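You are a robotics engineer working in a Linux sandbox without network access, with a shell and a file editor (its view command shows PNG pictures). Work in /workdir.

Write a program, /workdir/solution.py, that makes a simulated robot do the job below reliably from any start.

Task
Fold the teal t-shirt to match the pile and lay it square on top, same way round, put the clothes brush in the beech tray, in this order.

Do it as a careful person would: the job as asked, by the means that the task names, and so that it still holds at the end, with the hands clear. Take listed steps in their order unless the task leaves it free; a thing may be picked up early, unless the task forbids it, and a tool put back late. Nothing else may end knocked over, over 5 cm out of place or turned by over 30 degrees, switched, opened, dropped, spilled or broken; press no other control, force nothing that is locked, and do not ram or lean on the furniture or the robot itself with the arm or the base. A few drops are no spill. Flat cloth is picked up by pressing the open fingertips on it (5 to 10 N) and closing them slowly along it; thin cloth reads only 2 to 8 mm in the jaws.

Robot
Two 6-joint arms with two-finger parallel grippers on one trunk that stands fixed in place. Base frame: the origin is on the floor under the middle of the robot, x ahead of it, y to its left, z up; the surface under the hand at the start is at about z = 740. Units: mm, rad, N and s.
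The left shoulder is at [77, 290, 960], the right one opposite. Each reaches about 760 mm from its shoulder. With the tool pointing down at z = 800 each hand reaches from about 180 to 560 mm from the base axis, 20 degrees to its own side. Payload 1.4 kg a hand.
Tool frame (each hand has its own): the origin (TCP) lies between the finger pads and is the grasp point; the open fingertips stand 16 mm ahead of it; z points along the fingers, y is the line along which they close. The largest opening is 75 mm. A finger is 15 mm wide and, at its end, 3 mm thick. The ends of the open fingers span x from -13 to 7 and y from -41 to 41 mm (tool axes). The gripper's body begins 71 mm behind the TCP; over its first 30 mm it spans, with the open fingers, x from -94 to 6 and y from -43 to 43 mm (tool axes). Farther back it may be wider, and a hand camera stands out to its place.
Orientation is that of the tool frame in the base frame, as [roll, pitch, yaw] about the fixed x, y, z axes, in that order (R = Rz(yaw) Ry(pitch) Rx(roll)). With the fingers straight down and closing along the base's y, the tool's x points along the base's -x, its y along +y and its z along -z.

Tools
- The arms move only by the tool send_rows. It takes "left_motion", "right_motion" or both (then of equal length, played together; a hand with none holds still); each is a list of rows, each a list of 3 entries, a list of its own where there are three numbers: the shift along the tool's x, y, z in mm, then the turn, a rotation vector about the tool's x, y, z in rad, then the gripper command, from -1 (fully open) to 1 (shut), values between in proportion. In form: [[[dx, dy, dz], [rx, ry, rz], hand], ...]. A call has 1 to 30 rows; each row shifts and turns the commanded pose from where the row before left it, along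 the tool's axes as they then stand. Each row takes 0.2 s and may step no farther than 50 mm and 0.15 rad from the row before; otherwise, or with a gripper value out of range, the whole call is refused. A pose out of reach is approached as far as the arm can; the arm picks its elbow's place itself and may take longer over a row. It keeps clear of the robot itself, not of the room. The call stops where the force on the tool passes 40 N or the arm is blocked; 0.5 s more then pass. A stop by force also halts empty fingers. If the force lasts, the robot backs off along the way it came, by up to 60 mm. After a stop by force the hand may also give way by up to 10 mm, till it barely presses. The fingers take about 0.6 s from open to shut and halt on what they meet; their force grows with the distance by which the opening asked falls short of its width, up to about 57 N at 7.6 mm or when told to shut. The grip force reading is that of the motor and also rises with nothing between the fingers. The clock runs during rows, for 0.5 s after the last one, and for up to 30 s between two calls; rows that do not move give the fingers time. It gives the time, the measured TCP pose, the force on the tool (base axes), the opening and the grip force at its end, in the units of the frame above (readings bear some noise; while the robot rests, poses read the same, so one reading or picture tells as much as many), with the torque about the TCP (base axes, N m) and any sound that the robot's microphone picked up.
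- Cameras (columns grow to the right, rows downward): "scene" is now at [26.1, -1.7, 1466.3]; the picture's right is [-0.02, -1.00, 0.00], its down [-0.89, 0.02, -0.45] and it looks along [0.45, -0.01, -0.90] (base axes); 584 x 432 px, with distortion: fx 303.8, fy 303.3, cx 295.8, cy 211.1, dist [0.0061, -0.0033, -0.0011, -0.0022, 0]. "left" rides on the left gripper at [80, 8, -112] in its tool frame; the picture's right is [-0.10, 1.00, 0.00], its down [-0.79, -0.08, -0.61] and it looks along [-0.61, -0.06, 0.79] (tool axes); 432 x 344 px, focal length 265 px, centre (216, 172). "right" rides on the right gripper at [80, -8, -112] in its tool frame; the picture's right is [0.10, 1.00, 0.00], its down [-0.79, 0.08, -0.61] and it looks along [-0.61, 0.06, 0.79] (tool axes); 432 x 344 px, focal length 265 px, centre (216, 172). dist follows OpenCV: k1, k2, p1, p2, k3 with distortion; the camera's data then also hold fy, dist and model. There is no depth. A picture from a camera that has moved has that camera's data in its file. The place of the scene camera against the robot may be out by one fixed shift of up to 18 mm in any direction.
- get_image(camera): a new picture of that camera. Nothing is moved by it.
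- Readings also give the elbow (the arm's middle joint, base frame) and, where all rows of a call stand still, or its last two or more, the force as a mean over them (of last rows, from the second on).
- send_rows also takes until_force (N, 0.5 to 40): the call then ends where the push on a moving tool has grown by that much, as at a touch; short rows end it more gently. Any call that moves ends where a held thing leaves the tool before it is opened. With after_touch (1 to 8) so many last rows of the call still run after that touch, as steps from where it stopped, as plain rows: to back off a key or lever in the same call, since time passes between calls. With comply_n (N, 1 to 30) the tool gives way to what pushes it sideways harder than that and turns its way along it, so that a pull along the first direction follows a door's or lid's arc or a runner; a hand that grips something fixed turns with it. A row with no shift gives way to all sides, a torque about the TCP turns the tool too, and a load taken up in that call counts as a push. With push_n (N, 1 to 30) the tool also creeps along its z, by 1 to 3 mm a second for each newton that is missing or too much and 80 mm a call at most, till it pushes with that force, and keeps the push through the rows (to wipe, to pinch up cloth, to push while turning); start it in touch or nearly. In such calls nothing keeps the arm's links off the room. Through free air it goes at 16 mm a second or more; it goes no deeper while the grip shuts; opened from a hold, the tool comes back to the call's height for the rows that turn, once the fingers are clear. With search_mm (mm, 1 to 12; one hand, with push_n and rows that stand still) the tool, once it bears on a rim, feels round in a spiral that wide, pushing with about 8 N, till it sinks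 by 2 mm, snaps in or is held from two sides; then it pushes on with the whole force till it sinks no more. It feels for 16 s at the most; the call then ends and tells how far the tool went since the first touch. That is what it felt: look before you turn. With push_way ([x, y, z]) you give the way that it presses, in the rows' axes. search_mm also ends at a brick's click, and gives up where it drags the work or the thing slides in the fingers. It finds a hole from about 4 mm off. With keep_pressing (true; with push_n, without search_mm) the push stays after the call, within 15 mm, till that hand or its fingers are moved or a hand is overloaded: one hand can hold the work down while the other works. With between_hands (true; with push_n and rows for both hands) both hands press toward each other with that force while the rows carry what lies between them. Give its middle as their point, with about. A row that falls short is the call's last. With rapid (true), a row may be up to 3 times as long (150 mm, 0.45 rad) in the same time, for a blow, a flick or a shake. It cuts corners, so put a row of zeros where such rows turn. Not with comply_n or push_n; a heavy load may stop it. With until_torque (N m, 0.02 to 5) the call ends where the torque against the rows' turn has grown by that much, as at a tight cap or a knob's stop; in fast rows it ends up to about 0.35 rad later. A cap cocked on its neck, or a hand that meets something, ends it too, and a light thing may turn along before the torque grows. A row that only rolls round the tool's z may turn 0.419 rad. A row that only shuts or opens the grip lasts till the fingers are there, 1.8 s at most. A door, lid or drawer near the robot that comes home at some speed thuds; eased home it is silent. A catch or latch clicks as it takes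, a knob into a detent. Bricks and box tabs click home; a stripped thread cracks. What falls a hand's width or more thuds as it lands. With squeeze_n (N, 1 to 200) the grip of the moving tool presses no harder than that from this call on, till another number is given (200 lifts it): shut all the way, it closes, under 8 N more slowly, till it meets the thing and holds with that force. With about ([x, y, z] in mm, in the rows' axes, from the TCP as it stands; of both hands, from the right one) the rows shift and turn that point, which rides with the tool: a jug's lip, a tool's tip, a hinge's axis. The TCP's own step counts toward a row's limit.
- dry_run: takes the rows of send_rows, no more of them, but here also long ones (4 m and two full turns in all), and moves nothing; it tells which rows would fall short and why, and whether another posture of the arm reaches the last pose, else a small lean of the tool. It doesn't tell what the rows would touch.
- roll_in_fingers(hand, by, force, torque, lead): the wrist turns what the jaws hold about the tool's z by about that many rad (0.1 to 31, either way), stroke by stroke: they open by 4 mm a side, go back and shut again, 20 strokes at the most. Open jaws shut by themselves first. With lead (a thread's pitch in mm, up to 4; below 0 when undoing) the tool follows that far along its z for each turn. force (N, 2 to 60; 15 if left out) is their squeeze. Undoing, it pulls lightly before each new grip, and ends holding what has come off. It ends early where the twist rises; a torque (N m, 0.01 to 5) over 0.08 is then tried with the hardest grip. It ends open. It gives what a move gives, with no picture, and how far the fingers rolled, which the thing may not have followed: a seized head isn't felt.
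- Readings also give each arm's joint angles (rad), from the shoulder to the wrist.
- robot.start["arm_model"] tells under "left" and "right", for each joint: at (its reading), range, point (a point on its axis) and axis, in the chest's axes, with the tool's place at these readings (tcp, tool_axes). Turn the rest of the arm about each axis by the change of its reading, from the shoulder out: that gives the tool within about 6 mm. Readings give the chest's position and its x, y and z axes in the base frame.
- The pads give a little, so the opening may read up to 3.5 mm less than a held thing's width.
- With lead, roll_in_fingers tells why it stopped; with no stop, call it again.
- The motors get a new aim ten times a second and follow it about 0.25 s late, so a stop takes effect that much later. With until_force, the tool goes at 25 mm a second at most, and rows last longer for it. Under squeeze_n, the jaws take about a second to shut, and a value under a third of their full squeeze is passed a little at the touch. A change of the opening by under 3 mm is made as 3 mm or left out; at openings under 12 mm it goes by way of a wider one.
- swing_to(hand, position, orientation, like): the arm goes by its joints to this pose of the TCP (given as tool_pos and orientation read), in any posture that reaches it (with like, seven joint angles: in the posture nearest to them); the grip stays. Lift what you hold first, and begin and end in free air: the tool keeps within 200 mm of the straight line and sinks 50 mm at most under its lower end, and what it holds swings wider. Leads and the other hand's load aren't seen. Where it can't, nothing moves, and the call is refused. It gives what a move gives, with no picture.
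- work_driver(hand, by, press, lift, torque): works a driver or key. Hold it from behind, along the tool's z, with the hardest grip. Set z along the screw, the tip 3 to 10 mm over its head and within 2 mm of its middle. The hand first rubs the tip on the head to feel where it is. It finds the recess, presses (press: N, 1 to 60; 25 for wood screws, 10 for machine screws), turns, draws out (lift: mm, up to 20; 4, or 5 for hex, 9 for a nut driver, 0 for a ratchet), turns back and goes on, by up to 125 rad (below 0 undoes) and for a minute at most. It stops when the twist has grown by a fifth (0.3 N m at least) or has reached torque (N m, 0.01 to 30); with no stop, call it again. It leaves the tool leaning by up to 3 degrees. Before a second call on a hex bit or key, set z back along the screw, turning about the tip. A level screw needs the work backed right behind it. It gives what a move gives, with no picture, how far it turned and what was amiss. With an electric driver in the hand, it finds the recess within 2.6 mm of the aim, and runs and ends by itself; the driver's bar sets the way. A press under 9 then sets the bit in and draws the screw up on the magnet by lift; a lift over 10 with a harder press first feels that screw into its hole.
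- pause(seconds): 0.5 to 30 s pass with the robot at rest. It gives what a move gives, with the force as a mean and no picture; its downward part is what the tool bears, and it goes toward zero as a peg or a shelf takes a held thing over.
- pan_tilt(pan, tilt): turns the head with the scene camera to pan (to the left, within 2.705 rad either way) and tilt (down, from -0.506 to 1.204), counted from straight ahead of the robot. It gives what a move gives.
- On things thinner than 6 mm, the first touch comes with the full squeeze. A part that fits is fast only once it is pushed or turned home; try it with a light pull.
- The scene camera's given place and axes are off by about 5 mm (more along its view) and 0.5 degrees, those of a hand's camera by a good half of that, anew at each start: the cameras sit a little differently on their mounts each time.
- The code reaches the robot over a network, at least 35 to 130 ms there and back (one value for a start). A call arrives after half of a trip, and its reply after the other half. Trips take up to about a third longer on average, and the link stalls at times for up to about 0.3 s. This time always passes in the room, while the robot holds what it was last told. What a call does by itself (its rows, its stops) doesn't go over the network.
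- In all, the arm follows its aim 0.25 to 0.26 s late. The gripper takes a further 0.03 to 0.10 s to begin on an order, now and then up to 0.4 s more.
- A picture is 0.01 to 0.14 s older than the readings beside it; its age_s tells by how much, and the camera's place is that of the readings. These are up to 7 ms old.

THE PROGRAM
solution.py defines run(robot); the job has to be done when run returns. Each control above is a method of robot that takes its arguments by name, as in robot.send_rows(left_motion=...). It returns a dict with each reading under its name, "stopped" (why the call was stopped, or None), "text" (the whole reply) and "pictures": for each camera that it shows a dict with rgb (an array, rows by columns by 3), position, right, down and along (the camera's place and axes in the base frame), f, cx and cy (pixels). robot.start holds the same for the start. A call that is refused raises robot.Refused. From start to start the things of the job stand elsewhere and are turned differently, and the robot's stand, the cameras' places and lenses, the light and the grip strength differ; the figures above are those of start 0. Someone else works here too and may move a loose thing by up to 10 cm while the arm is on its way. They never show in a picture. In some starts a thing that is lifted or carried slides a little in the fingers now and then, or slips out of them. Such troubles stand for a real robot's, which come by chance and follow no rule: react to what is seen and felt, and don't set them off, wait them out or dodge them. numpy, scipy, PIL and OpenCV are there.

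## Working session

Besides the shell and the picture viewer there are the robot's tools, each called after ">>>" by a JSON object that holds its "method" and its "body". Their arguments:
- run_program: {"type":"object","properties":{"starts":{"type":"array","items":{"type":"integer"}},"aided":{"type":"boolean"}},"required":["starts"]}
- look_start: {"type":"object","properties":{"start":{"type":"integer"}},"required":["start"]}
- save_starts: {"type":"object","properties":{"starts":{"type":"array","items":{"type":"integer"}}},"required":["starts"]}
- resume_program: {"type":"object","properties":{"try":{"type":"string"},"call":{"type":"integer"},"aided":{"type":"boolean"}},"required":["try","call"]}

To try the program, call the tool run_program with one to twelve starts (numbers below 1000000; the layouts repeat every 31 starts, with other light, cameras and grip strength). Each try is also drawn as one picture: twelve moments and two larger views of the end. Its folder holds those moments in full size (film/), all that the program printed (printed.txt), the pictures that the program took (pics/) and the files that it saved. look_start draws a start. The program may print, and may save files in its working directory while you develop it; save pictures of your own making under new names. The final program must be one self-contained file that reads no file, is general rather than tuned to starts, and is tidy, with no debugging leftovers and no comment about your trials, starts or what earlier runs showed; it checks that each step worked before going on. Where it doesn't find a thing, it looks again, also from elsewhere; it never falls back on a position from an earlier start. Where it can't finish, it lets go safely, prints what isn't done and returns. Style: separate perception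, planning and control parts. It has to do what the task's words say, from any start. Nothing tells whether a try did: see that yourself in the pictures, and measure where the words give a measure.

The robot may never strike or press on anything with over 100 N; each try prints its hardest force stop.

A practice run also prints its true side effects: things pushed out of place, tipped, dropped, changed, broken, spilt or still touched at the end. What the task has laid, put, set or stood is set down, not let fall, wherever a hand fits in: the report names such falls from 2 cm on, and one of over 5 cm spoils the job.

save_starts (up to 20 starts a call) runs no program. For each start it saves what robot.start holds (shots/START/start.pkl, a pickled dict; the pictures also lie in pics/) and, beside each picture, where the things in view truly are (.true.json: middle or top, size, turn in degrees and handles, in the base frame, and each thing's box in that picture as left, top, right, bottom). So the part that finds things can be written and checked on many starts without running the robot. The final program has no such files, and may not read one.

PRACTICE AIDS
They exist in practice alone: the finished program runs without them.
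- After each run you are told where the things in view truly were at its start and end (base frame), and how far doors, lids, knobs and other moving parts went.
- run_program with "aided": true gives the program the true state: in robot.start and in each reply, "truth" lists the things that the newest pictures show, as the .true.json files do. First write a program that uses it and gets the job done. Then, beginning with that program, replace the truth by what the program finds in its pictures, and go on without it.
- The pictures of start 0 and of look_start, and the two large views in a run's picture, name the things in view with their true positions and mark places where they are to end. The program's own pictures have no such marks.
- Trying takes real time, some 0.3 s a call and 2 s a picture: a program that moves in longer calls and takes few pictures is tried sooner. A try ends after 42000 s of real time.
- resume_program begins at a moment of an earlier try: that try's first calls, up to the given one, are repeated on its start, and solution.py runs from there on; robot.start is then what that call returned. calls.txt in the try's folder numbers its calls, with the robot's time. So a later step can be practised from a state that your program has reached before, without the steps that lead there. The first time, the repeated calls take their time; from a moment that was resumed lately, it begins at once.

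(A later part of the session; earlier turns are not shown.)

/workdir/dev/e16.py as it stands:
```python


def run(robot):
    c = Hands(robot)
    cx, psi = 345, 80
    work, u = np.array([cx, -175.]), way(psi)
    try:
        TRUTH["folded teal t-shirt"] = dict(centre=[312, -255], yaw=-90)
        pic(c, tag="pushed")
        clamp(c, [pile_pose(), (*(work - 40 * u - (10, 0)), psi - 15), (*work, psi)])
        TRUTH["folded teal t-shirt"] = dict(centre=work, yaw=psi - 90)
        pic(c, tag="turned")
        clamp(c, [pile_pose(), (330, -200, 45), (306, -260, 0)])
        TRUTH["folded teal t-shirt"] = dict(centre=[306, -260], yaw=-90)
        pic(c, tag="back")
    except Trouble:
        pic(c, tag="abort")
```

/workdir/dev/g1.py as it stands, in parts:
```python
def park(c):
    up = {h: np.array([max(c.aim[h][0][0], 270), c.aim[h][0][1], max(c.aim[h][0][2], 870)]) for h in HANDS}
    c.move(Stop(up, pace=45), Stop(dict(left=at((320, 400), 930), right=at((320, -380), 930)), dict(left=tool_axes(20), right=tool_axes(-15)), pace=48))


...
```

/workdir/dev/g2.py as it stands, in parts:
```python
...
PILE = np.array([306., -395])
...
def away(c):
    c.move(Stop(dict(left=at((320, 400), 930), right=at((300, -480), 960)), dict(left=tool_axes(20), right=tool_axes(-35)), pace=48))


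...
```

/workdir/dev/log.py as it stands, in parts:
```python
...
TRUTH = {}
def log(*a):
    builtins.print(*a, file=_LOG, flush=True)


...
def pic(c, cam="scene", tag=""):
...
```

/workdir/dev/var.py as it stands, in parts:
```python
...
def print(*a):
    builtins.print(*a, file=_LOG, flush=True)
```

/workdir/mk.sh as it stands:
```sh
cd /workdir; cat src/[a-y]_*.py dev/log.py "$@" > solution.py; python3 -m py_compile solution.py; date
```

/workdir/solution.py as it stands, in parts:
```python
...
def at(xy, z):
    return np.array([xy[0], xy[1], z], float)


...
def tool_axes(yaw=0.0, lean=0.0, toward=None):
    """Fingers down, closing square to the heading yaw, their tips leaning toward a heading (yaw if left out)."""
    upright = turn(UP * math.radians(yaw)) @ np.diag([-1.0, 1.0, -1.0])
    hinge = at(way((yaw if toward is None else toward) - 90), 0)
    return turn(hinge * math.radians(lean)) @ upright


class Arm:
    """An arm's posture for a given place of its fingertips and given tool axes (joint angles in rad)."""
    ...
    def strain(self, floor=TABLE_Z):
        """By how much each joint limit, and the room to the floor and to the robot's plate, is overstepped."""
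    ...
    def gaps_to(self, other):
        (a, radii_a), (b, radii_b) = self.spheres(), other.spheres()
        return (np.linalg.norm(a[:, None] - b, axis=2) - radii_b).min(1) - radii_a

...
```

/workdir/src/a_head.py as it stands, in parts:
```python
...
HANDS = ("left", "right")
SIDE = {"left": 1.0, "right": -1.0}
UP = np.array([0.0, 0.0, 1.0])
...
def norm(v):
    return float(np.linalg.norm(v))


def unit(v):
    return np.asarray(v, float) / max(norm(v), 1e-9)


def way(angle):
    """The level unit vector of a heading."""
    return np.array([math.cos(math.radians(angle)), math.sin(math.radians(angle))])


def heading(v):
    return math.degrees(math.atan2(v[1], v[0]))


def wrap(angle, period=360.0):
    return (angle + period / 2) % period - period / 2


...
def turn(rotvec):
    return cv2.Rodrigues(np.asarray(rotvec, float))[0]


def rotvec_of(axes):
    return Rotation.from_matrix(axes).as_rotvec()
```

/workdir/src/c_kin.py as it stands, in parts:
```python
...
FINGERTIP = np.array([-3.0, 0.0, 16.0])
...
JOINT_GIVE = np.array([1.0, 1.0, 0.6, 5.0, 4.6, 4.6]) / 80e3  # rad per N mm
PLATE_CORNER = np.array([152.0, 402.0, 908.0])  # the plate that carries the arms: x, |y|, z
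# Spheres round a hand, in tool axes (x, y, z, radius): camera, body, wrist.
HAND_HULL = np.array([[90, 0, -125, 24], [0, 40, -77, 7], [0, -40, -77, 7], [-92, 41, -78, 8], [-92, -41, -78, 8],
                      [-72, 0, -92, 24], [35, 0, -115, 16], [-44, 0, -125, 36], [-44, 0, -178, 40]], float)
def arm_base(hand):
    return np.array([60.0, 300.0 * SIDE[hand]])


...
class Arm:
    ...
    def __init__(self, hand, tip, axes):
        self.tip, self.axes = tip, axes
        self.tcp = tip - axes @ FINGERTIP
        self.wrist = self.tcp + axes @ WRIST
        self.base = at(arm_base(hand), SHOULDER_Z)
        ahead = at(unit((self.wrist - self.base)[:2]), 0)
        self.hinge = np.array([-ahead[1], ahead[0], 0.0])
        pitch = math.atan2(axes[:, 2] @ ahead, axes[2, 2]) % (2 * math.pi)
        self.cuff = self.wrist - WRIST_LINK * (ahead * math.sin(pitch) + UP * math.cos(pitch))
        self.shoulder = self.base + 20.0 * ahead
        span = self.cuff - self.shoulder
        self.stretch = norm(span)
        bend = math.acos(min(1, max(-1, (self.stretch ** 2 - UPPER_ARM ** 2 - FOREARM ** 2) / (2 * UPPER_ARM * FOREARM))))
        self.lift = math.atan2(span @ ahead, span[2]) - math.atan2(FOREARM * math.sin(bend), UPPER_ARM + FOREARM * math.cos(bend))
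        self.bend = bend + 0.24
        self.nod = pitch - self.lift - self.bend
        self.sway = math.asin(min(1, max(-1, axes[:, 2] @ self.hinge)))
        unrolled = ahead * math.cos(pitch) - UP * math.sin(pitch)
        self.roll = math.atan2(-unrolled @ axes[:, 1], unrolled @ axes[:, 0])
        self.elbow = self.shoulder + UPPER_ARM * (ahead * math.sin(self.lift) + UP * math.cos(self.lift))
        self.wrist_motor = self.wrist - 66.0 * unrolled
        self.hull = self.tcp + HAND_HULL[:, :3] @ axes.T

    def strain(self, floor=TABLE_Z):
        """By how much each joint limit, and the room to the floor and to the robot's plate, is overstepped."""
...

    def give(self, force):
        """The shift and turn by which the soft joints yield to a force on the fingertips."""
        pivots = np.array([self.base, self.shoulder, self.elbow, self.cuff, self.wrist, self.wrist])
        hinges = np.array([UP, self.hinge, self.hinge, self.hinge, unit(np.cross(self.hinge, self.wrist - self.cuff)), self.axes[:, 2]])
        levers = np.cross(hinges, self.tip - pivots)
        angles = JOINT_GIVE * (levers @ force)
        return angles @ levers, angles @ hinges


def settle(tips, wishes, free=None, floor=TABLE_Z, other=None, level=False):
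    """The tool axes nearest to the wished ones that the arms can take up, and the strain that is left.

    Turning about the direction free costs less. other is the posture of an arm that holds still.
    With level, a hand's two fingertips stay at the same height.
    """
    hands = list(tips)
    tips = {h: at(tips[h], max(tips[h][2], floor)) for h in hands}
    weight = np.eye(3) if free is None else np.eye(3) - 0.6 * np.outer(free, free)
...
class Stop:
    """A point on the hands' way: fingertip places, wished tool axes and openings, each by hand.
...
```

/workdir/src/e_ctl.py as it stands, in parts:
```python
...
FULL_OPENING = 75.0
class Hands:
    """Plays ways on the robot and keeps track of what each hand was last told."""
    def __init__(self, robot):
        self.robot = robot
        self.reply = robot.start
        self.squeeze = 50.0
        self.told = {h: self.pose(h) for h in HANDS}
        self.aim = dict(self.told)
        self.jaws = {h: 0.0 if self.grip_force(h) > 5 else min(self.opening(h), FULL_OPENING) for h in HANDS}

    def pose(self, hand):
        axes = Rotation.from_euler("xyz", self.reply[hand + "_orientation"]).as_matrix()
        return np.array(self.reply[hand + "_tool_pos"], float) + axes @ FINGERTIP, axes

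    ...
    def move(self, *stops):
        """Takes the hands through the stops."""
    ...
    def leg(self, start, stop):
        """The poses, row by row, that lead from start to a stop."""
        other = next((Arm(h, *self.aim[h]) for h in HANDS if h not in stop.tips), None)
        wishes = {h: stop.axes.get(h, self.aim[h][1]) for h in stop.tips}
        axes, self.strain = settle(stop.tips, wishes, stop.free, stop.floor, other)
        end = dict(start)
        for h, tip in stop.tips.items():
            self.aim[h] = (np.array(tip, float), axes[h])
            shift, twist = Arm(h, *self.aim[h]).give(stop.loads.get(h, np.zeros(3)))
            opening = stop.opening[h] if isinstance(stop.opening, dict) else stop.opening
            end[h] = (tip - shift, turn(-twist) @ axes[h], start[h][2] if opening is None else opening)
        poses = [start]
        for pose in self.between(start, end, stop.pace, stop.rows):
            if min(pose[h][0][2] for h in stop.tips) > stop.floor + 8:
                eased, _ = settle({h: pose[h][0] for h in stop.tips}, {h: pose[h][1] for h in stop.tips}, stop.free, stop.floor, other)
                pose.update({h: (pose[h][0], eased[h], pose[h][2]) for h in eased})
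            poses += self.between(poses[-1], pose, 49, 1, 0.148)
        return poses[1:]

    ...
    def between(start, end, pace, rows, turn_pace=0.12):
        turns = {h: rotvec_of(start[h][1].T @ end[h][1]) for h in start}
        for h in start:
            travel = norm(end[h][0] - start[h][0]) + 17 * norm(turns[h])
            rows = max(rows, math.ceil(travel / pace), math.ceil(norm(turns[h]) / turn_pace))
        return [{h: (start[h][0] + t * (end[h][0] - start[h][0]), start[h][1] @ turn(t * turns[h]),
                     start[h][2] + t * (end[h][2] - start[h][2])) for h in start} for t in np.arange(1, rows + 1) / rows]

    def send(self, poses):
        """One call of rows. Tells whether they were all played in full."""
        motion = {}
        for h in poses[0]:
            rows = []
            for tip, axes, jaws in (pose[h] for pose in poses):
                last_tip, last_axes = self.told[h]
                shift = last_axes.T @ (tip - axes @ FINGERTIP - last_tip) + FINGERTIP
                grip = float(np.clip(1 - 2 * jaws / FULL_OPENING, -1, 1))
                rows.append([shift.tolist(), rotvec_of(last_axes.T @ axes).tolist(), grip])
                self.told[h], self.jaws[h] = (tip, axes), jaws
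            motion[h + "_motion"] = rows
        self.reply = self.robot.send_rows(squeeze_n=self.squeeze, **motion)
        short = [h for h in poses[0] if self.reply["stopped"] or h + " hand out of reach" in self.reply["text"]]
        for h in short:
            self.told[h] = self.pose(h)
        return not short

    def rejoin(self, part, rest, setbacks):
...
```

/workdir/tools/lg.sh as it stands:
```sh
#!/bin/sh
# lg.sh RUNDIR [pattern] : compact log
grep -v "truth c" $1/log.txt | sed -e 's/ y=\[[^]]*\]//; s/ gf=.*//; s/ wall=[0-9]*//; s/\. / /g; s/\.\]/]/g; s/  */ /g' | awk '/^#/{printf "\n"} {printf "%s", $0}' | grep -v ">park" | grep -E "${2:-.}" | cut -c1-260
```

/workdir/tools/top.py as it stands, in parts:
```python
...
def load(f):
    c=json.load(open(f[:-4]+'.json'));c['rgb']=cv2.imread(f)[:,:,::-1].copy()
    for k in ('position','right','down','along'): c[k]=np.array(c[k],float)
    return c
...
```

```bash
cd /workdir && sh tools/lg.sh runs/024_start31
```

```text
#1 pic scene pushed truth pile [311.0, -260.0, 771.0] 2.0 truth pile [309.0, -267.0, 750.0] 0.0
#2 clamp>skim t=70.7  l tip=[ 273 -125 756] err=[-3 -3 10] rot=1 z=[ 0.01 -0.35 -0.94] F=[0 0 2] op=0.0 r tip=[ 348 -402 751] err=[ 2 -4 5] rot=1 z=[-0.01 0.22 -0.97] F=[-0 0 2] op=74.8
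#3 clamp>skim t=73.7  l tip=[ 272 -155 753] err=[-8 19 4] rot=4 z=[ 0.01 -0.37 -0.93] F=[-3 9 3] op=0.0 r tip=[ 344 -369 743] err=[ 6 -13 1] rot=3 z=[-0.02 0.25 -0.97] F=[ 0 -3 0] op=74.8
#4 clamp>skim t=75.0  l tip=[ 256 -168 752] err=[ 8 21 5] rot=5 z=[ 0.08 -0.42 -0.91] F=[4 1 5] op=0.0 r tip=[ 400 -340 742] err=[ 22 -17 -0] rot=6 z=[-0.09 0.2 -0.97] F=[-1 -2 1] op=74.8
#5 clamp>skim t=76.4  l tip=[ 255 -169 752] err=[18 33 6] rot=9 z=[ 0.08 -0.45 -0.89] F=[2 5 9] op=0.0 r tip=[ 447 -290 744] err=[ 40 -16 1] rot=9 z=[-0.11 0.14 -0.98] F=[ 4 -3 0] op=74.8
#6 clamp>skim t=77.8  l tip=[ 255 -169 752] err=[14 38 8] rot=9 z=[ 0.07 -0.46 -0.88] F=[ 3 8 12] op=0.0 r tip=[ 474 -228 742] err=[51 -6 -1] rot=11 z=[-0.12 0.09 -0.99] F=[ 1 -1 3] op=74.8
#7 clamp>skim t=79.1  l tip=[ 244 -191 753] err=[-15 -0 12] rot=2 z=[ 0.03 -0.62 -0.78] F=[-1 0 3] op=0.0 r tip=[ 464 -167 743] err=[24 -4 -2] rot=6 z=[-0.23 0.03 -0.97] F=[-5 -4 1] op=74.8
#8 clamp t=81.8  l tip=[ 198 -180 860] err=[-7 0 0] rot=1 z=[-0.12 -0.73 -0.67] F=[ 2 -3 -1] op=0.0 r tip=[ 488 -169 855] err=[-2 1 -5] rot=1 z=[-0.09 0.08 -0.99] F=[7 3 1] op=74.8
#10 pic scene turned truth pile [353.0, -180.0, 771.0] 83.0 truth pile [355.0, -182.0, 750.0] 80.0
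#11 clamp>skim t=92.0  l tip=[ 219 -135 755] err=[-5 -1 9] rot=1 z=[ 0 -0.51 -0.86] F=[ 0 -1 2] op=0.0 r tip=[ 488 -227 755] err=[ 0 -1 9] rot=1 z=[-0.22 0.02 -0.97] F=[-0 0 2] op=74.8
#12 clamp>skim t=95.0  l tip=[ 257 -141 752] err=[-17 1 7] rot=2 z=[ 0.04 -0.53 -0.85] F=[-2 2 2] op=0.0 r tip=[ 467 -225 742] err=[28 -3 5] rot=6 z=[-0.23 0.02 -0.97] F=[ 8 -1 4] op=74.8
#13 clamp>skim t=96.6  l tip=[ 261 -134 750] err=[-22 -11 5] rot=4 z=[ 0.02 -0.55 -0.84] F=[-4 -2 -0] op=0.0 r tip=[ 436 -271 743] err=[43 -0 4] rot=9 z=[-0.13 0.15 -0.98] F=[ 8 -0 4] op=74.5
#14 clamp>skim t=97.9  l tip=[ 283 -115 750] err=[-17 7 3] rot=2 z=[ 0.02 -0.48 -0.88] F=[-4 5 2] op=0.0 r tip=[ 395 -311 745] err=[45 -8 4] rot=9 z=[-0.06 0.21 -0.98] F=[ 8 -1 4] op=74.5
#15 clamp>skim t=99.3  l tip=[ 298 -118 749] err=[-22 20 3] rot=5 z=[-0.01 -0.4 -0.92] F=[-3 6 2] op=0.0 r tip=[ 327 -346 743] err=[ 20 -13 2] rot=4 z=[-0.07 0.24 -0.97] F=[-0 -2 1] op=74.8
#16 clamp>skim t=100.7  l tip=[ 324 -147 751] err=[-13 25 7] rot=6 z=[-0.01 -0.34 -0.94] F=[-5 11 3] op=0.0 r tip=[ 284 -374 743] err=[ 16 -16 1] rot=4 z=[ 0.02 0.25 -0.97] F=[ 2 -2 2] op=74.8
#17 clamp t=103.2  l tip=[ 327 -117 854] err=[-9 1 -6] rot=1 z=[-0.01 -0.32 -0.95] F=[ 2 -3 -1] op=0.0 r tip=[ 276 -399 859] err=[ 0 3 -1] rot=1 z=[-0.01 0.25 -0.97] F=[ 0 -0 -2] op=74.8
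#19 pic scene back truth pile [312.0, -260.0, 771.0] 2.0 truth pile [322.0, -249.0, 750.0] 7.0
```

```bash
cd /workdir
cat > /tmp/t.py <<'EOF'
import sys; sys.path.insert(0,'/workdir')
from solution import *
np.set_printoptions(precision=2,suppress=True,linewidth=200)
for tip in [(228,-197),(215,-250),(200,-240),(260,-250)]:
  for lean in (25,35,42):
    a=Arm("left",at(tip,752),tool_axes(-90,lean))
    o=Arm("right",at((tip[0]+225,tip[1]+100),748),tool_axes(-5,12,175))
    o2=Arm("right",at((tip[0]+225,tip[1]+100),748),tool_axes(85,12,175))
    print(tip,lean,a.strain(),a.gaps_to(o).min().round(),a.gaps_to(o).argmin(),a.gaps_to(o2).min().round(),a.gaps_to(o2).argmin(),a.wrist.round(),a.wrist_motor.round())
EOF
python3 /tmp/t.py
```

```text
(228, -197) 25 [0. 0. 0. 0. 0. 0. 0. 0. 0. 0. 0. 0. 0. 0. 0. 0. 0. 0. 0. 0. 0. 0. 0. 0.] -37.0 18 -23.0 17 [ 228. -157.  935.] [ 249. -214.  961.]
(228, -197) 35 [0. 0. 0. 0. 0. 0. 0. 0. 0. 0. 0. 0. 0. 0. 0. 0. 0. 0. 0. 0. 0. 0. 0. 0.] -23.0 18 -11.0 18 [ 228. -126.  925.] [ 248. -177.  961.]
(228, -197) 42 [0. 0. 0. 0. 0. 0. 0. 0. 0. 0. 0. 0. 0. 0. 0. 0. 0. 0. 0. 0. 0. 0. 0. 0.] -2.0 18 3.0 18 [ 228. -105.  915.] [ 247. -152.  957.]
(215, -250) 25 [0.   0.   0.   0.   0.   0.   0.   0.   0.   0.   0.   0.   0.   0.   0.   0.   0.   0.05 0.   0.07 0.   0.   0.   0.  ] -25.0 17 -30.0 17 [ 215. -210.  935.] [ 233. -268.  961.]
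(215, -250) 35 [0.   0.   0.   0.   0.   0.   0.   0.   0.   0.   0.   0.   0.   0.   0.   0.   0.   0.05 0.   0.07 0.   0.   0.   0.  ] -14.0 18 -2.0 18 [ 215. -179.  925.] [ 232. -231.  961.]
(215, -250) 42 [0.   0.   0.   0.   0.   0.   0.   0.   0.   0.   0.   0.   0.   0.   0.   0.   0.   0.05 0.   0.07 0.   0.   0.   0.  ] 0.0 18 8.0 18 [ 215. -158.  915.] [ 231. -206.  958.]
(200, -240) 25 [0.   0.   0.   0.   0.   0.   0.   0.   0.   0.   0.   0.   0.   0.   0.   0.   0.   0.17 0.   0.19 0.   0.   0.08 0.01] -20.0 18 -24.0 17 [ 200. -200.  935.] [ 216. -258.  962.]
(200, -240) 35 [0.   0.   0.   0.   0.   0.   0.   0.   0.   0.   0.   0.   0.   0.   0.   0.   0.   0.17 0.   0.19 0.   0.   0.08 0.06] -12.0 18 -3.0 18 [ 200. -169.  925.] [ 216. -222.  962.]
(200, -240) 42 [0.   0.   0.   0.   0.   0.   0.   0.   0.   0.   0.   0.   0.   0.   0.   0.   0.   0.17 0.   0.19 0.   0.   0.08 0.1 ] 4.0 18 9.0 18 [ 200. -148.  915.] [ 215. -196.  958.]
(260, -250) 25 [0. 0. 0. 0. 0. 0. 0. 0. 0. 0. 0. 0. 0. 0. 0. 0. 0. 0. 0. 0. 0. 0. 0. 0.] -58.0 18 -58.0 17 [ 260. -210.  935.] [ 282. -266.  961.]
(260, -250) 35 [0. 0. 0. 0. 0. 0. 0. 0. 0. 0. 0. 0. 0. 0. 0. 0. 0. 0. 0. 0. 0. 0. 0. 0.] -70.0 18 -17.0 18 [ 260. -179.  925.] [ 281. -230.  961.]
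(260, -250) 42 [0. 0. 0. 0. 0. 0. 0. 0. 0. 0. 0. 0. 0. 0. 0. 0. 0. 0. 0. 0. 0. 0. 0. 0.] -49.0 18 -12.0 18 [ 260. -158.  915.] [ 280. -205.  957.]
```

```bash
cd /workdir && cat > dev/e17.py <<'EOF'


import pickle
DATA = []


def _rec(self, poses, old=Hands.send):
    ok = old(self, poses)
    DATA.append((poses, {h: self.pose(h) for h in HANDS}, ok, TAG[0], {h: self.reply[h + "_ft_force"] for h in HANDS}))
    return ok


Hands.send = _rec
TAG = ["air"]


def run(robot):
    c = Hands(robot)
    park(c)
    rng = np.random.default_rng(1)
    for i in range(24):
        tips, W = {}, {}
        for h in HANDS:
            a, r = SIDE[h] * rng.uniform(-12, 8), rng.uniform(240, 600)
            tips[h] = at(arm_base(h) + r * way(a), rng.uniform(830, 900))
            W[h] = tool_axes(a + rng.uniform(-40, 40), max(0, (r - 440) / 5) + rng.uniform(0, 10), a + rng.uniform(-40, 40))
        c.move(Stop(tips, W, 0, pace=rng.choice([15, 30, 45])))
        if i % 2:
            c.move(Stop({h: tips[h] + rng.normal(0, 14, 3) for h in HANDS}, W, 0, pace=8))
    L = [(45, 250, 0, 0), (45, 380, 0, 0), (8, 470, 0, 0), (8, 470, 20, 0), (8, 540, 25, 0), (8, 540, 32, -45), (8, 620, 38, 0), (8, 670, 45, 0)]
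    R = [(22, 220, 0, 0), (16, 320, 0, 0), (10, 470, 0, 0), (10, 470, 20, 0), (12, 540, 25, 0), (12, 540, 32, -45), (12, 620, 38, 0), (12, 670, 45, 0)]
    for l, r in zip(L, R):
        P = dict(left=l, right=r)
        S = lambda z, **k: Stop({h: at(arm_base(h) + p[1] * way(p[0]), z) for h, p in P.items()}, {h: tool_axes(p[0] + p[3], p[2]) for h, p in P.items()}, 0, **k)
        try:
            TAG[0] = "air"
            c.move(S(830, pace=40), S(768, pace=20))
            TAG[0] = "touch"
            c.move(S(728, pace=5))
            c.move(S(712, pace=5))
            TAG[0] = "air"
            c.move(S(830, pace=30))
        except Trouble:
            pass
    if _LOG:
        pickle.dump(DATA, open("data.pkl", "wb"))
EOF
sh mk.sh dev/g1.py dev/e17.py; python3 tools/fake.py 0 | grep -E "!!|Error|back"
```

```text
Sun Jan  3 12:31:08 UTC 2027
```

>>> {"method": "run_program", "body": {"starts": [0,31,62,93], "aided": true}}

```text
start 0: the program ran to its end; ended at 137 s after 69 calls; force stops 0; side effects: none; picture: runs/025_start0/film.png
truly, at the start (base frame, mm): teal t-shirt middle [384.0, 37.0, 747.0], its own corners (two of the hem, then the upper outer ends) [[220.0, 198.0, 742.0], [202.0, -86.0, 742.0], [418.0, -202.0, 743.0], [496.0, 262.0, 743.0]], the middle of its top edge [573.0, 9.0, 746.0], 67% lying open; clothes brush middle [303.0, 333.0, 756.0], turned 114.0 degrees; tee tray top [519.0, -367.0, 745.0], turned -95.0 degrees; folded teal t-shirt middle [306.0, -395.0, 771.0], turned -91.0 degrees; folded teal t-shirt middle [303.0, -392.0, 750.0], turned -93.0 degrees
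truly, at the end (base frame, mm): teal t-shirt middle [384.0, 37.0, 747.0], its own corners (two of the hem, then the upper outer ends) [[220.0, 198.0, 742.0], [202.0, -86.0, 742.0], [418.0, -202.0, 743.0], [496.0, 262.0, 743.0]], the middle of its top edge [573.0, 9.0, 746.0], 67% lying open; clothes brush middle [303.0, 333.0, 756.0], turned 114.0 degrees; beech tray middle [519.0, -367.0, 752.0], turned -95.0 degrees; treat wheel middle [520.0, 730.0, 749.0], turned -90.0 degrees; red slider middle [422.0, 685.0, 757.0], turned -82.0 degrees

start 31: the program ran to its end; ended at 135 s after 69 calls; force stops 0; side effects: none; picture: runs/025_start31/film.png
truly, at the start (base frame, mm): teal t-shirt middle [384.0, 37.0, 747.0], its own corners (two of the hem, then the upper outer ends) [[220.0, 198.0, 742.0], [202.0, -86.0, 742.0], [418.0, -202.0, 743.0], [496.0, 262.0, 743.0]], the middle of its top edge [573.0, 9.0, 746.0], 67% lying open; clothes brush middle [303.0, 333.0, 756.0], turned 114.0 degrees; tee tray top [519.0, -367.0, 745.0], turned -95.0 degrees; folded teal t-shirt middle [306.0, -395.0, 771.0], turned -91.0 degrees; folded teal t-shirt middle [303.0, -392.0, 750.0], turned -93.0 degrees; beech tray middle [519.0, -367.0, 752.0], turned -95.0 degrees
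truly, at the end (base frame, mm): teal t-shirt middle [384.0, 37.0, 747.0], its own corners (two of the hem, then the upper outer ends) [[220.0, 198.0, 742.0], [202.0, -86.0, 742.0], [418.0, -202.0, 743.0], [496.0, 262.0, 743.0]], the middle of its top edge [573.0, 9.0, 746.0], 67% lying open; clothes brush middle [303.0, 333.0, 756.0], turned 114.0 degrees; beech tray middle [519.0, -367.0, 752.0], turned -95.0 degrees; yellow slider middle [422.0, 602.0, 757.0], turned -102.0 degrees; treat wheel middle [520.0, 730.0, 749.0], turned -90.0 degrees; red slider middle [422.0, 685.0, 757.0], turned -82.0 degrees

start 62: the program ran to its end; ended at 134 s after 69 calls; force stops 0; side effects: none; picture: runs/025_start62/film.png
truly, at the start (base frame, mm): teal t-shirt middle [384.0, 37.0, 747.0], its own corners (two of the hem, then the upper outer ends) [[220.0, 198.0, 742.0], [202.0, -86.0, 742.0], [418.0, -202.0, 743.0], [496.0, 262.0, 743.0]], the middle of its top edge [573.0, 9.0, 746.0], 67% lying open; clothes brush middle [303.0, 333.0, 756.0], turned 114.0 degrees; tee tray top [519.0, -367.0, 745.0], turned -95.0 degrees; folded teal t-shirt middle [306.0, -395.0, 771.0], turned -91.0 degrees; folded teal t-shirt middle [303.0, -392.0, 750.0], turned -93.0 degrees; beech tray middle [519.0, -367.0, 752.0], turned -95.0 degrees; wheel knob middle [420.0, 530.0, 749.0], turned -90.0 degrees
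truly, at the end (base frame, mm): teal t-shirt middle [384.0, 37.0, 747.0], its own corners (two of the hem, then the upper outer ends) [[220.0, 198.0, 742.0], [202.0, -86.0, 742.0], [418.0, -202.0, 743.0], [496.0, 262.0, 743.0]], the middle of its top edge [573.0, 9.0, 746.0], 67% lying open; clothes brush middle [303.0, 333.0, 756.0], turned 114.0 degrees; beech tray middle [519.0, -367.0, 752.0], turned -95.0 degrees; treat wheel middle [520.0, 730.0, 749.0], turned -90.0 degrees; red slider middle [422.0, 685.0, 757.0], turned -82.0 degrees

start 93: the program ran to its end; ended at 135 s after 69 calls; force stops 0; side effects: none; picture: runs/025_start93/film.png
truly, at the start (base frame, mm): teal t-shirt middle [384.0, 37.0, 747.0], its own corners (two of the hem, then the upper outer ends) [[220.0, 198.0, 742.0], [202.0, -86.0, 742.0], [418.0, -202.0, 743.0], [496.0, 262.0, 743.0]], the middle of its top edge [573.0, 9.0, 746.0], 67% lying open; clothes brush middle [303.0, 333.0, 756.0], turned 114.0 degrees; tee tray top [519.0, -367.0, 745.0], turned -95.0 degrees; folded teal t-shirt middle [306.0, -395.0, 771.0], turned -91.0 degrees; folded teal t-shirt middle [303.0, -392.0, 750.0], turned -93.0 degrees; beech tray middle [519.0, -367.0, 752.0], turned -95.0 degrees
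truly, at the end (base frame, mm): teal t-shirt middle [384.0, 37.0, 747.0], its own corners (two of the hem, then the upper outer ends) [[220.0, 198.0, 742.0], [202.0, -86.0, 742.0], [418.0, -202.0, 743.0], [496.0, 262.0, 743.0]], the middle of its top edge [573.0, 9.0, 746.0], 67% lying open; clothes brush middle [303.0, 333.0, 756.0], turned 114.0 degrees; beech tray middle [519.0, -367.0, 752.0], turned -95.0 degrees; treat wheel middle [520.0, 730.0, 749.0], turned -90.0 degrees; red slider middle [422.0, 685.0, 757.0], turned -82.0 degrees
```

```bash
cd /workdir && cat > /tmp/f.py <<'EOF'
import sys,pickle,glob; sys.path.insert(0,'/workdir')
from solution import *
np.set_printoptions(precision=1,suppress=True,linewidth=200)
def q(h,tip,axes):
    a=Arm(h,tip,axes); return np.array([math.atan2(-a.hinge[0],a.hinge[1]),a.lift,a.bend,a.nod,a.sway,a.roll])
for s in (0,31,62,93):
    D=pickle.load(open(f'/workdir/runs/025_start{s}/data.pkl','rb'))
    for h in HANDS:
        st=np.zeros(6);last=None;S=[];E=[];T=[]
        for poses,m,ok,tag,F in D:
            for p in poses:
                x=q(h,*p[h][:2])
                if last is not None: st=np.clip(st+(x-last)/0.012,-1,1)
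                last=x
            if tag=='air' and ok and Arm(h,*poses[-1][h][:2]).stretch<500: S.append(st.copy());E.append((q(h,*m[h])-last)*1000)
            if tag=='touch': T.append(m[h][0][2]-abs(m[h][1][2,0])*10)
        S=np.array(S);E=np.array(E);out=[]
        for j in range(6):
            A=np.c_[S[:,j],np.ones(len(S))];k=np.linalg.lstsq(A,E[:,j],rcond=None)[0];out.append(f"{k[0]:.0f}{k[1]:+.0f}~{np.std(E[:,j]-A@k):.0f}")
        print(s,h[0],len(S),' '.join(out),' touch',np.array(T[::2]).round(0),np.array(T[1::2]).round(0)-740)
EOF
python3 /tmp/f.py
```

```text
0 l 50 -4+2~3 -12+5~8 -7-7~11 -6+3~8 -4-1~4 -4+3~3  touch [740. 741. 739. 737. 737. 736. 737. 737.] [-1.  1. -1. -4. -4. -5. -4. -4.]
0 r 50 -3+1~4 -12+2~4 -8-2~8 -5+1~6 -4-1~4 -4+5~5  touch [738. 739. 739. 739. 739. 739. 740. 741.] [-3. -2. -2. -3. -2. -2. -1.  0.]
31 l 50 -4+1~3 -11+6~6 -6-6~10 -4+3~7 -4-0~4 -5+2~4  touch [740. 741. 740. 737. 737. 736. 736. 737.] [-1.  1. -1. -4. -4. -5. -5. -4.]
31 r 50 -3-0~2 -11+2~4 -7-1~6 -5+1~5 -4-0~4 -4+4~3  touch [738. 739. 739. 739. 739. 739. 740. 741.] [-3. -2. -2. -2. -2. -2. -1.  0.]
62 l 50 -3+2~3 -12+3~6 -9-4~9 -6+3~7 -3-0~4 -4+2~4  touch [740. 741. 740. 737. 737. 736. 736. 737.] [-1.  1. -1. -4. -4. -5. -5. -4.]
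62 r 50 -3-1~3 -12+1~4 -8+0~6 -5+1~5 -4-1~4 -4+3~4  touch [738. 739. 739. 739. 739. 739. 740. 740.] [-3. -2. -2. -2. -1. -2. -1.  0.]
93 l 50 -3+2~3 -12+4~5 -6-5~8 -4+4~6 -4-1~3 -4+2~3  touch [740. 741. 739. 737. 737. 736. 737. 737.] [-1.  1. -1. -4. -4. -5. -4. -4.]
93 r 50 -3+1~3 -12+3~5 -7-3~8 -4+2~4 -4-1~4 -4+4~3  touch [738. 739. 739. 739. 739. 739. 740. 741.] [-3. -2. -2. -2. -2. -3. -1.  0.]
```

```bash
cd /workdir && cat > dev/e18.py <<'EOF'


def run(robot):
    c = Hands(robot)
    park(c)
    for xy, yaw in [((306, y), 0) for y in (-395, -340, -315, -305, -299, -294, -290, -286, -282, -278)] + [((x, -395), 90) for x in (400, 415, 421, 426, 431)]:
        S = lambda z, **k: Stop({"right": at(xy, z)}, {"right": tool_axes(yaw)}, 0, **k)
        c.move(S(810, pace=40), S(795, pace=20), S(765, pace=5))
        if c.tip("right")[2] < 773:
            c.move(S(738, pace=5))
        log("PROBE", xy, c.tip("right").round(1), c.reply["right_ft_force"])
        c.move(S(810, pace=30))
    park(c)
    pic(c)
EOF
sh mk.sh dev/g1.py dev/e18.py; python3 tools/fake.py 0 | grep -E "!!|Error|back"
```

```text
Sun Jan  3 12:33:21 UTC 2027
```

>>> {"method": "run_program", "body": {"starts": [0], "aided": true}}

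```text
start 0: the program ran to its end; ended at 77 s after 41 calls; force stops 0; side effects: none; picture: runs/026_start0/film.png
truly, at the start (base frame, mm): teal t-shirt middle [384.0, 37.0, 747.0], its own corners (two of the hem, then the upper outer ends) [[220.0, 198.0, 742.0], [202.0, -86.0, 742.0], [418.0, -202.0, 743.0], [496.0, 262.0, 743.0]], the middle of its top edge [573.0, 9.0, 746.0], 67% lying open; clothes brush middle [303.0, 333.0, 756.0], turned 114.0 degrees; tee tray top [519.0, -367.0, 745.0], turned -95.0 degrees; folded teal t-shirt middle [306.0, -395.0, 771.0], turned -91.0 degrees; folded teal t-shirt middle [303.0, -392.0, 750.0], turned -93.0 degrees
truly, at the end (base frame, mm): teal t-shirt middle [384.0, 37.0, 747.0], its own corners (two of the hem, then the upper outer ends) [[220.0, 198.0, 742.0], [202.0, -86.0, 742.0], [418.0, -202.0, 743.0], [496.0, 262.0, 743.0]], the middle of its top edge [573.0, 9.0, 746.0], 67% lying open; clothes brush middle [303.0, 333.0, 756.0], turned 114.0 degrees; tee tray top [519.0, -367.0, 745.0], turned -95.0 degrees; folded teal t-shirt middle [294.0, -401.0, 771.0], turned -89.0 degrees; folded teal t-shirt middle [300.0, -396.0, 750.0], turned -93.0 degrees; wheel knob middle [420.0, 530.0, 749.0], turned -90.0 degrees; beech tray middle [519.0, -367.0, 752.0], turned -95.0 degrees; yellow slider middle [422.0, 602.0, 757.0], turned -102.0 degrees; stop peg middle [495.0, 630.0, 755.0], turned -90.0 degrees; red slider middle [422.0, 685.0, 757.0], turned -82.0 degrees; blue slider middle [422.0, 768.0, 757.0], turned -85.0 degrees; treat wheel middle [520.0, 730.0, 749.0], turned -90.0 degrees
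```

```bash
cd /workdir && grep -E "PROBE|truth pile" runs/026_start0/log.txt
```

```text
PROBE (306, -395) [ 310.4 -396.6  775.7] [0.4, 0.8, 4.7]
PROBE (306, -340) [ 311.1 -341.3  775.1] [1.1, -0.6, 9.2]
PROBE (306, -315) [ 310.5 -314.9  774.3] [-1.1, 0.7, 11.3]
PROBE (306, -305) [ 311.9 -304.8  774.4] [0.6, -1.0, 12.8]
PROBE (306, -299) [ 309.9 -298.4  774.5] [-0.4, 0.4, 10.7]
PROBE (306, -294) [ 310.2 -286.3  742.4] [-0.9, 1.3, 5.0]
PROBE (306, -290) [ 309.5 -286.6  741.1] [0.2, 0.8, 3.1]
PROBE (306, -286) [ 308.3 -284.7  740.1] [-1.0, 0.4, 0.9]
PROBE (306, -282) [ 309.2 -280.   739.7] [-2.1, -0.1, 1.4]
PROBE (306, -278) [ 308.5 -276.5  739.4] [0.3, 0.2, 5.0]
PROBE (400, -395) [ 405.5 -395.2  775.5] [-0.5, 2.3, 6.1]
PROBE (415, -395) [ 420.2 -395.9  776.3] [-1.2, -0.3, 4.2]
PROBE (421, -395) [ 431.5 -397.6  745.1] [0.1, 0.2, 3.8]
PROBE (426, -395) [ 427.6 -397.   741.1] [-1.2, 0.3, 0.9]
PROBE (431, -395) [ 434.2 -397.5  742.3] [-0.3, 0.2, 2.4]
   truth pile [294.0, -401.0, 771.0] 1.0
   truth pile [300.0, -396.0, 750.0] -3.0
```

```bash
cd /workdir && python3 - <<'EOF'
s=open('/workdir/src/c_kin.py').read()
s=s.replace("""PLATE_CORNER =""","""JOINT_LAG = np.array([3.5, 12.0, 7.0, 5.0]) / 1000  # rad by which friction holds the first four joints back
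JOINT_SAG = np.array([0.0, 3.0, -3.0, 2.0]) / 1000
PLATE_CORNER =""",1)
s=s.replace("""        self.hull = self.tcp + HAND_HULL[:, :3] @ axes.T
""","""        self.hull = self.tcp + HAND_HULL[:, :3] @ axes.T
        self.main_joints = np.array([math.atan2(ahead[1], ahead[0]), self.lift, self.bend, self.nod])
""")
a=s.index("    def give(self, force):");b=s.index("def settle(")
s=s[:a]+'''    def jacobian(self):
        """For each joint, the shift and the turn of the fingertips that it makes per rad."""
        pivots = np.array([self.base, self.shoulder, self.elbow, self.cuff, self.wrist, self.wrist])
        hinges = np.array([UP, self.hinge, self.hinge, self.hinge, unit(np.cross(self.hinge, self.wrist - self.cuff)), self.axes[:, 2]])
        return np.hstack([np.cross(hinges, self.tip - pivots), hinges])

    def nudged(self, angles):
        """The pose that results when the first joints are turned on by small angles."""
        change = angles @ self.jacobian()[:len(angles)]
        return self.tip + change[:3], turn(change[3:]) @ self.axes

    def braced(self, force):
        """The pose to ask for so that the soft joints hold this one against a force on the fingertips."""
        return self.nudged(-JOINT_GIVE * (self.jacobian()[:, :3] @ force))


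'''+s[b:]
open('/workdir/src/c_kin.py','w').write(s)
s=open('/workdir/src/e_ctl.py').read()
s=s.replace("""        self.aim = dict(self.told)
""","""        self.aim, self.sent = dict(self.told), dict(self.told)
        self.drag = {h: np.zeros(4) for h in HANDS}
""")
s=s.replace("""            shift, twist = Arm(h, *self.aim[h]).give(stop.loads.get(h, np.zeros(3)))
""","")
s=s.replace("""(tip - shift, turn(-twist) @ axes[h], start""","""(*Arm(h, *self.aim[h]).braced(stop.loads.get(h, np.zeros(3))), start""")
s=s.replace("self.between(poses[-1], pose, 49, 1, 0.148)","self.between(poses[-1], pose, 42, 1, 0.13)")
s=s.replace("self.between(start, end, stop.pace, stop.rows)","self.between(start, end, min(stop.pace, 41), stop.rows)")
a=s.index("            for tip, axes, jaws in (pose[h] for pose in poses):");b=s.index("            motion[h +")
s=s[:a]+'''            for *wanted, self.jaws[h] in (pose[h] for pose in poses):
                (last_tip, last_axes), (tip, axes) = self.sent[h], self.lead(h, *wanted)
                shift = last_axes.T @ (tip - axes @ FINGERTIP - last_tip) + FINGERTIP
                grip = float(np.clip(1 - 2 * self.jaws[h] / FULL_OPENING, -1, 1))
                rows.append([shift.tolist(), rotvec_of(last_axes.T @ axes).tolist(), grip])
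                self.told[h], self.sent[h] = wanted, (tip, axes)
'''+s[b:]
s=s.replace("""            self.told[h] = self.pose(h)
        return not short
""","""            self.told[h] = self.sent[h] = self.pose(h)
            self.drag[h] = np.zeros(4)
        return not short

    def lead(self, hand, tip, axes):
        \"\"\"The pose to send for a wanted one: ahead of it by what friction holds the moving joints back.\"\"\"
        arm = Arm(hand, tip, axes)
        moved = arm.main_joints - Arm(hand, *self.told[hand]).main_joints
        self.drag[hand] = np.clip(self.drag[hand] + np.clip(moved / 0.012, -0.5, 0.5), -1, 1)
        return arm.nudged((JOINT_LAG * self.drag[hand] - JOINT_SAG))
""")
open('/workdir/src/e_ctl.py','w').write(s)
EOF
cat > dev/g5.py <<'EOF'


from dataclasses import replace


def skim(c, *groups):
    trim = {h: 0.0 for h in HANDS}
    for stops in groups:
        c.move(*[replace(s, tips={h: p + trim[h] * UP for h, p in s.tips.items()}) for s in stops])
        for h, p in stops[-1].tips.items():
            trim[h] = float(np.clip(trim[h] + 0.7 * (p[2] - c.tip(h)[2]), -10, 8))
            log("   A", h[0], (c.tip(h) - p).round())


def on(pose, p):
    return np.array(pose[:2]) + p[0] * way(pose[2]) + p[1] * way(pose[2] + 90)


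def glide(a, b, step=12):
    a, b = np.array(a, float), np.array(b, float)
    n = int(norm((b - a) * [1, 1, 2.4]) / step) + 1
    Q = [a + t * (b - a) for t in np.arange(1, n + 1) / n]
    return np.array_split(Q, math.ceil(n / 5))


def push(c, a, b, face, e=0, lean=10, first_lean=None, force=3.5, gap=40):
    """face: heading of the push in the pile's axes"""
    n = way(face)
    p = -n * (117 if face % 180 == 0 else 102) + e * way(face - 90)

    def S(pose, gap, z, lean, f=0, **k):
        d = pose[2] + face
        return Stop({"right": at(on(pose, p - (gap + 10) * n), z)}, {"right": tool_axes(wrap(d + 180), lean, d)}, 75, loads={"right": -f * at(way(d), 0)}, floor=745, **k)

    l0 = lean if first_lean is None else first_lean
    z = 749
    skim(c, [S(a, gap, 860, l0, pace=48), S(a, gap, 780, l0, pace=30), S(a, gap, z + 2, l0, pace=8)],
         [S(a, 3, z, min(lean, l0 + 16), pace=10), S(a, 0, z, min(lean, l0 + 16), force, pace=8)],
         *[[S(q, 0, z, min(lean, l0 + 16 + norm(q[:2] - a[:2]) / 5), force) for q in part] for part in glide(a, b)])
    c.move(S(b, 2, z + 1, lean, pace=10), S(b, 30, 758, lean, pace=15), S(b, 40, 860, lean, pace=40))


def twist(c, a, b, force=3):
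    p, n = (np.array([117, 70]), way(180)) if b[2] > a[2] else (np.array([80, 102]), way(-90))

    def S(pose, gap, z, f=0, **k):
        N = at(way(pose[2] + heading(n)), 0)
        W = dict(left=tool_axes(-75, 25), right=tool_axes(-65, 12, heading(-N)))
        tips = {h: at(on(pose, SIDE[h] * (p - (gap + np.abs(N @ W[h]) @ [7.5, 3, 0]) * n)), z) - 3 * W[h][:, 0] for h in HANDS}
        return Stop(tips, W, 0, floor=745, free=N, loads={h: -SIDE[h] * f * N for h in HANDS}, **k)

    z = 746
    skim(c, [S(a, 30, 850, pace=48), S(a, 30, 780, pace=30), S(a, 30, z + 2, pace=8)], [S(a, 3, z, pace=8), S(a, 0, z, force / 2, pace=6)],
         *[[S(q, 0, z, force) for q in part] for part in glide(a, b)])
    c.move(S(b, 2, z + 1, pace=8), S(b, 25, 756, pace=10), S(b, 32, 860, pace=35))
    park(c)


def pile_pose(c=None, guess=None, tag=""):
    if c:
        TRUTH["folded teal t-shirt"] = dict(centre=guess[:2], yaw=guess[2] - 90)
        pic(c, tag=tag)
        log("   NOTE aim", np.round(guess))
    t = TRUTH["folded teal t-shirt"]
    return np.array([*t["centre"][:2], wrap(t["yaw"] + 90)])
EOF
cat > dev/e16.py <<'EOF'


def run(robot):
    c = Hands(robot)
    work = np.array([345., -175, 82])
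    near = np.array([*on(work, (-45, 0)), work[2]])
    try:
        p = pile_pose(c, (312, -260, 0))
        push(c, p, (*near[:2], 15), 90, 60)
        park(c)
        p = pile_pose(c, (*near[:2], 15), "pushed")
        twist(c, p, near)
        p = pile_pose(c, near, "turned")
        push(c, p, work, 0)
        park(c)
        p = pile_pose(c, work, "butt")
        twist(c, p, (330, -190, 0))
        p = pile_pose(c, (330, -190, 0), "back")
        push(c, p, (*PILE, -2), -90, lean=15)
        away(c)
        pile_pose(c, (*PILE, -2), "end")
    except Trouble:
        pic(c, tag="abort")
EOF
sh mk.sh dev/g1.py dev/g2.py dev/g3.py dev/g4.py dev/g5.py dev/e16.py; python3 tools/fake.py 0 2>&1 | grep -E "!!|Error|end|line"
```

```text
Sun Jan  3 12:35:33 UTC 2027
#40 pic scene end
```

>>> {"method": "resume_program", "body": {"try": "021_start31", "call": 21, "aided": true}}

```text
start 31: the program ran to its end; ended at 148 s after 39 calls; force stops 0; side effects: none; picture: runs/027_start31/film.png
truly, at the start (base frame, mm): teal t-shirt middle [384.0, 37.0, 747.0], its own corners (two of the hem, then the upper outer ends) [[220.0, 198.0, 742.0], [202.0, -86.0, 742.0], [418.0, -202.0, 743.0], [496.0, 262.0, 743.0]], the middle of its top edge [573.0, 9.0, 746.0], 67% lying open; clothes brush middle [303.0, 333.0, 756.0], turned 114.0 degrees; tee tray top [519.0, -367.0, 745.0], turned -95.0 degrees; folded teal t-shirt middle [306.0, -395.0, 771.0], turned -91.0 degrees; folded teal t-shirt middle [303.0, -392.0, 750.0], turned -93.0 degrees; beech tray middle [519.0, -367.0, 752.0], turned -95.0 degrees
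truly, at the end (base frame, mm): teal t-shirt middle [415.0, 203.0, 747.0], its own corners (two of the hem, then the upper outer ends) [[341.0, -34.0, 742.0], [418.0, -63.0, 742.0], [380.0, 327.0, 741.0], [481.0, 342.0, 745.0]], the middle of its top edge [460.0, 413.0, 742.0], 54% lying open; clothes brush middle [258.0, 560.0, 756.0], turned 114.0 degrees; tee tray top [520.0, -369.0, 745.0], turned -95.0 degrees; folded teal t-shirt middle [325.0, -394.0, 771.0], turned -94.0 degrees; folded teal t-shirt middle [332.0, -394.0, 750.0], turned -93.0 degrees; wheel knob middle [420.0, 530.0, 749.0], turned -90.0 degrees; yellow slider middle [422.0, 602.0, 757.0], turned -102.0 degrees; beech tray middle [520.0, -369.0, 752.0], turned -95.0 degrees; stop peg middle [495.0, 630.0, 755.0], turned -90.0 degrees; red slider middle [422.0, 685.0, 757.0], turned -82.0 degrees; blue slider middle [422.0, 768.0, 757.0], turned -85.0 degrees; treat wheel middle [520.0, 730.0, 749.0], turned -90.0 degrees
```

```bash
cd /workdir && sh tools/lg.sh runs/027_start31 | sed -e 's/err=[^F]*F/F/g; s/op=[0-9.]*//g'
```

```text
#1 pic scene  truth pile [311.0, -260.0, 771.0] 2.0 truth pile [309.0, -267.0, 750.0] 0.0 NOTE aim [ 312 -260 0]
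#2 push>skim t=69.2  r tip=[ 375 -412 751] F=[ 1 -0 1]  A r [-2 -2 0]
#3 push>skim t=71.1  r tip=[ 372 -364 751] F=[ 2 -3 -0]  A r [-3 5 2]
#4 push>skim t=72.7  r tip=[ 408 -307 752] F=[-5 -1 4]  A r [-17 5 3]
#5 push t=74.7  r tip=[ 436 -349 859] F=[ 0 1 -1] 
#6 park t=77.2  l tip=[319 398 932] F=[-0 1 -1]  r tip=[ 319 -380 931] F=[ 3 -0 1] 
#7 pic scene pushed truth pile [312.0, -216.0, 771.0] 19.0 truth pile [314.0, -217.0, 750.0] 17.0 NOTE aim [ 339 -220 15]
#8 twist>skim t=83.8  l tip=[ 426 -106 755] F=[0 1 1]  r tip=[ 191 -334 750] F=[-1 -0 2]  A l [-6 -3 6] A r [-3 0 1]
#9 twist>skim t=85.8  l tip=[ 402 -115 749] F=[ 4 -2 -0]  r tip=[ 220 -327 747] F=[ 1 -2 -1]  A l [-2 -1 2] A r [-2 -3 1]
#10 twist>skim t=87.5  l tip=[360 -89 749] F=[4 0 2]  r tip=[ 286 -361 746] F=[-3 -2 1]  A l [-5 -4 2] A r [ 3 -6 0]
#11 twist>skim t=88.8  l tip=[323 -84 749] F=[ 3 -1 1]  r tip=[ 341 -367 743] F=[-3 -0 1]  A l [-3 -6 2] A r [ 4 -3 -2]
#12 twist>skim t=90.3  l tip=[285 -96 750] F=[ 3 -1 -0]  r tip=[ 396 -356 745] F=[-2 -0 1]  A l [-2 -7 3] A r [ 4 -1 -0]
#13 twist t=92.7  l tip=[285 -55 863] F=[-2 2 -2]  r tip=[ 388 -388 860] F=[-0 1 -1] 
#15 pic scene turned truth pile [340.0, -227.0, 771.0] 86.0 truth pile [350.0, -219.0, 750.0] 81.0 NOTE aim [ 339 -220 82]
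#16 push>skim t=100.9  r tip=[ 326 -395 750] F=[-1 0 1]  A r [-2 -2 -1]
#17 push>skim t=102.7  r tip=[ 329 -348 751] F=[ 2 -2 -0]  A r [-2 5 2]
#18 push>skim t=104.2  r tip=[ 327 -297 749] F=[ 2 -3 -2]  A r [-0 3 0]
#19 push t=106.2  r tip=[ 324 -339 862] F=[ 0 1 -1] 
#20 park t=109.6  l tip=[318 400 935] F=[-1 -2 1]  r tip=[ 321 -378 930] F=[ 1 -1 -1] 
#21 pic scene butt truth pile [339.0, -171.0, 771.0] 91.0 truth pile [343.0, -166.0, 750.0] 87.0 NOTE aim [ 345 -175 82]
#22 twist>skim t=115.1  l tip=[196 -94 752] F=[-0 -0 2]  r tip=[ 478 -251 747] F=[-2 -0 0]  A l [-6 2 2] A r [-1 0 -1]
#23 twist>skim t=117.0  l tip=[225 -93 750] F=[-1 1 -1]  r tip=[ 442 -252 744] F=[ 5 -1 -1]  A l [-7 3 3] A r [-7 -0 -2]
#24 twist>skim t=118.5  l tip=[267 -64 751] F=[-0 -2 -0]  r tip=[ 398 -297 744] F=[ 4 -0 -2]  A l [-2 -1 4] A r [-9 -2 -1]
#25 twist>skim t=120.1  l tip=[322 -55 751] F=[-1 1 1]  r tip=[ 342 -315 747] F=[ 1 0 -1]  A l [ 4 -6 4] A r [-10 4 2]
#26 twist>skim t=121.7  l tip=[372 -71 750] F=[-4 4 1]  r tip=[ 285 -313 747] F=[ 3 0 -2]  A l [ 0 -12 3] A r [-9 6 2]
#27 twist>skim t=123.0  l tip=[405 -96 749] F=[-3 4 2]  r tip=[ 247 -299 748] F=[ 2 -0 -2]  A l [ -6 -13 2] A r [-4 4 2]
#28 twist t=125.4  l tip=[403 -53 865] F=[-2 -0 -2]  r tip=[ 251 -332 862] F=[ 2 1 -1] 
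#30 pic scene back truth pile [329.0, -201.0, 771.0] -7.0 truth pile [336.0, -202.0, 750.0] -5.0 NOTE aim [ 330 -190 0]
#31 push>skim t=134.2  r tip=[343 -50 748] F=[-0 -0 1]  A r [-4 1 -3]
#32 push>skim t=136.2  r tip=[ 336 -101 749] F=[-1 0 -1]  A r [ -7 -11 -0]
#33 push>skim t=137.8  r tip=[ 325 -156 749] F=[ 2 2 -1]  A r [ -8 -10 0]
#34 push>skim t=139.1  r tip=[ 321 -199 753] F=[1 3 0]  A r [-5 -7 4]
#35 push>skim t=140.5  r tip=[ 319 -241 754] F=[2 5 3]  A r [ 1 -3 5]
#36 push>skim t=141.9  r tip=[ 315 -285 754] F=[-1 7 9]  A r [ 5 -2 5]
#37 push t=143.9  r tip=[ 312 -244 861] F=[ 0 0 -2] 
#38 away t=148.0  l tip=[320 399 936] F=[-2 -0 -0]  r tip=[ 300 -480 961] F=[-1 1 -2] 
#39 pic scene end truth pile [325.0, -394.0, 771.0] -4.0 truth pile [332.0, -394.0, 750.0] -3.0 NOTE aim [ 306 -395 -2]
```

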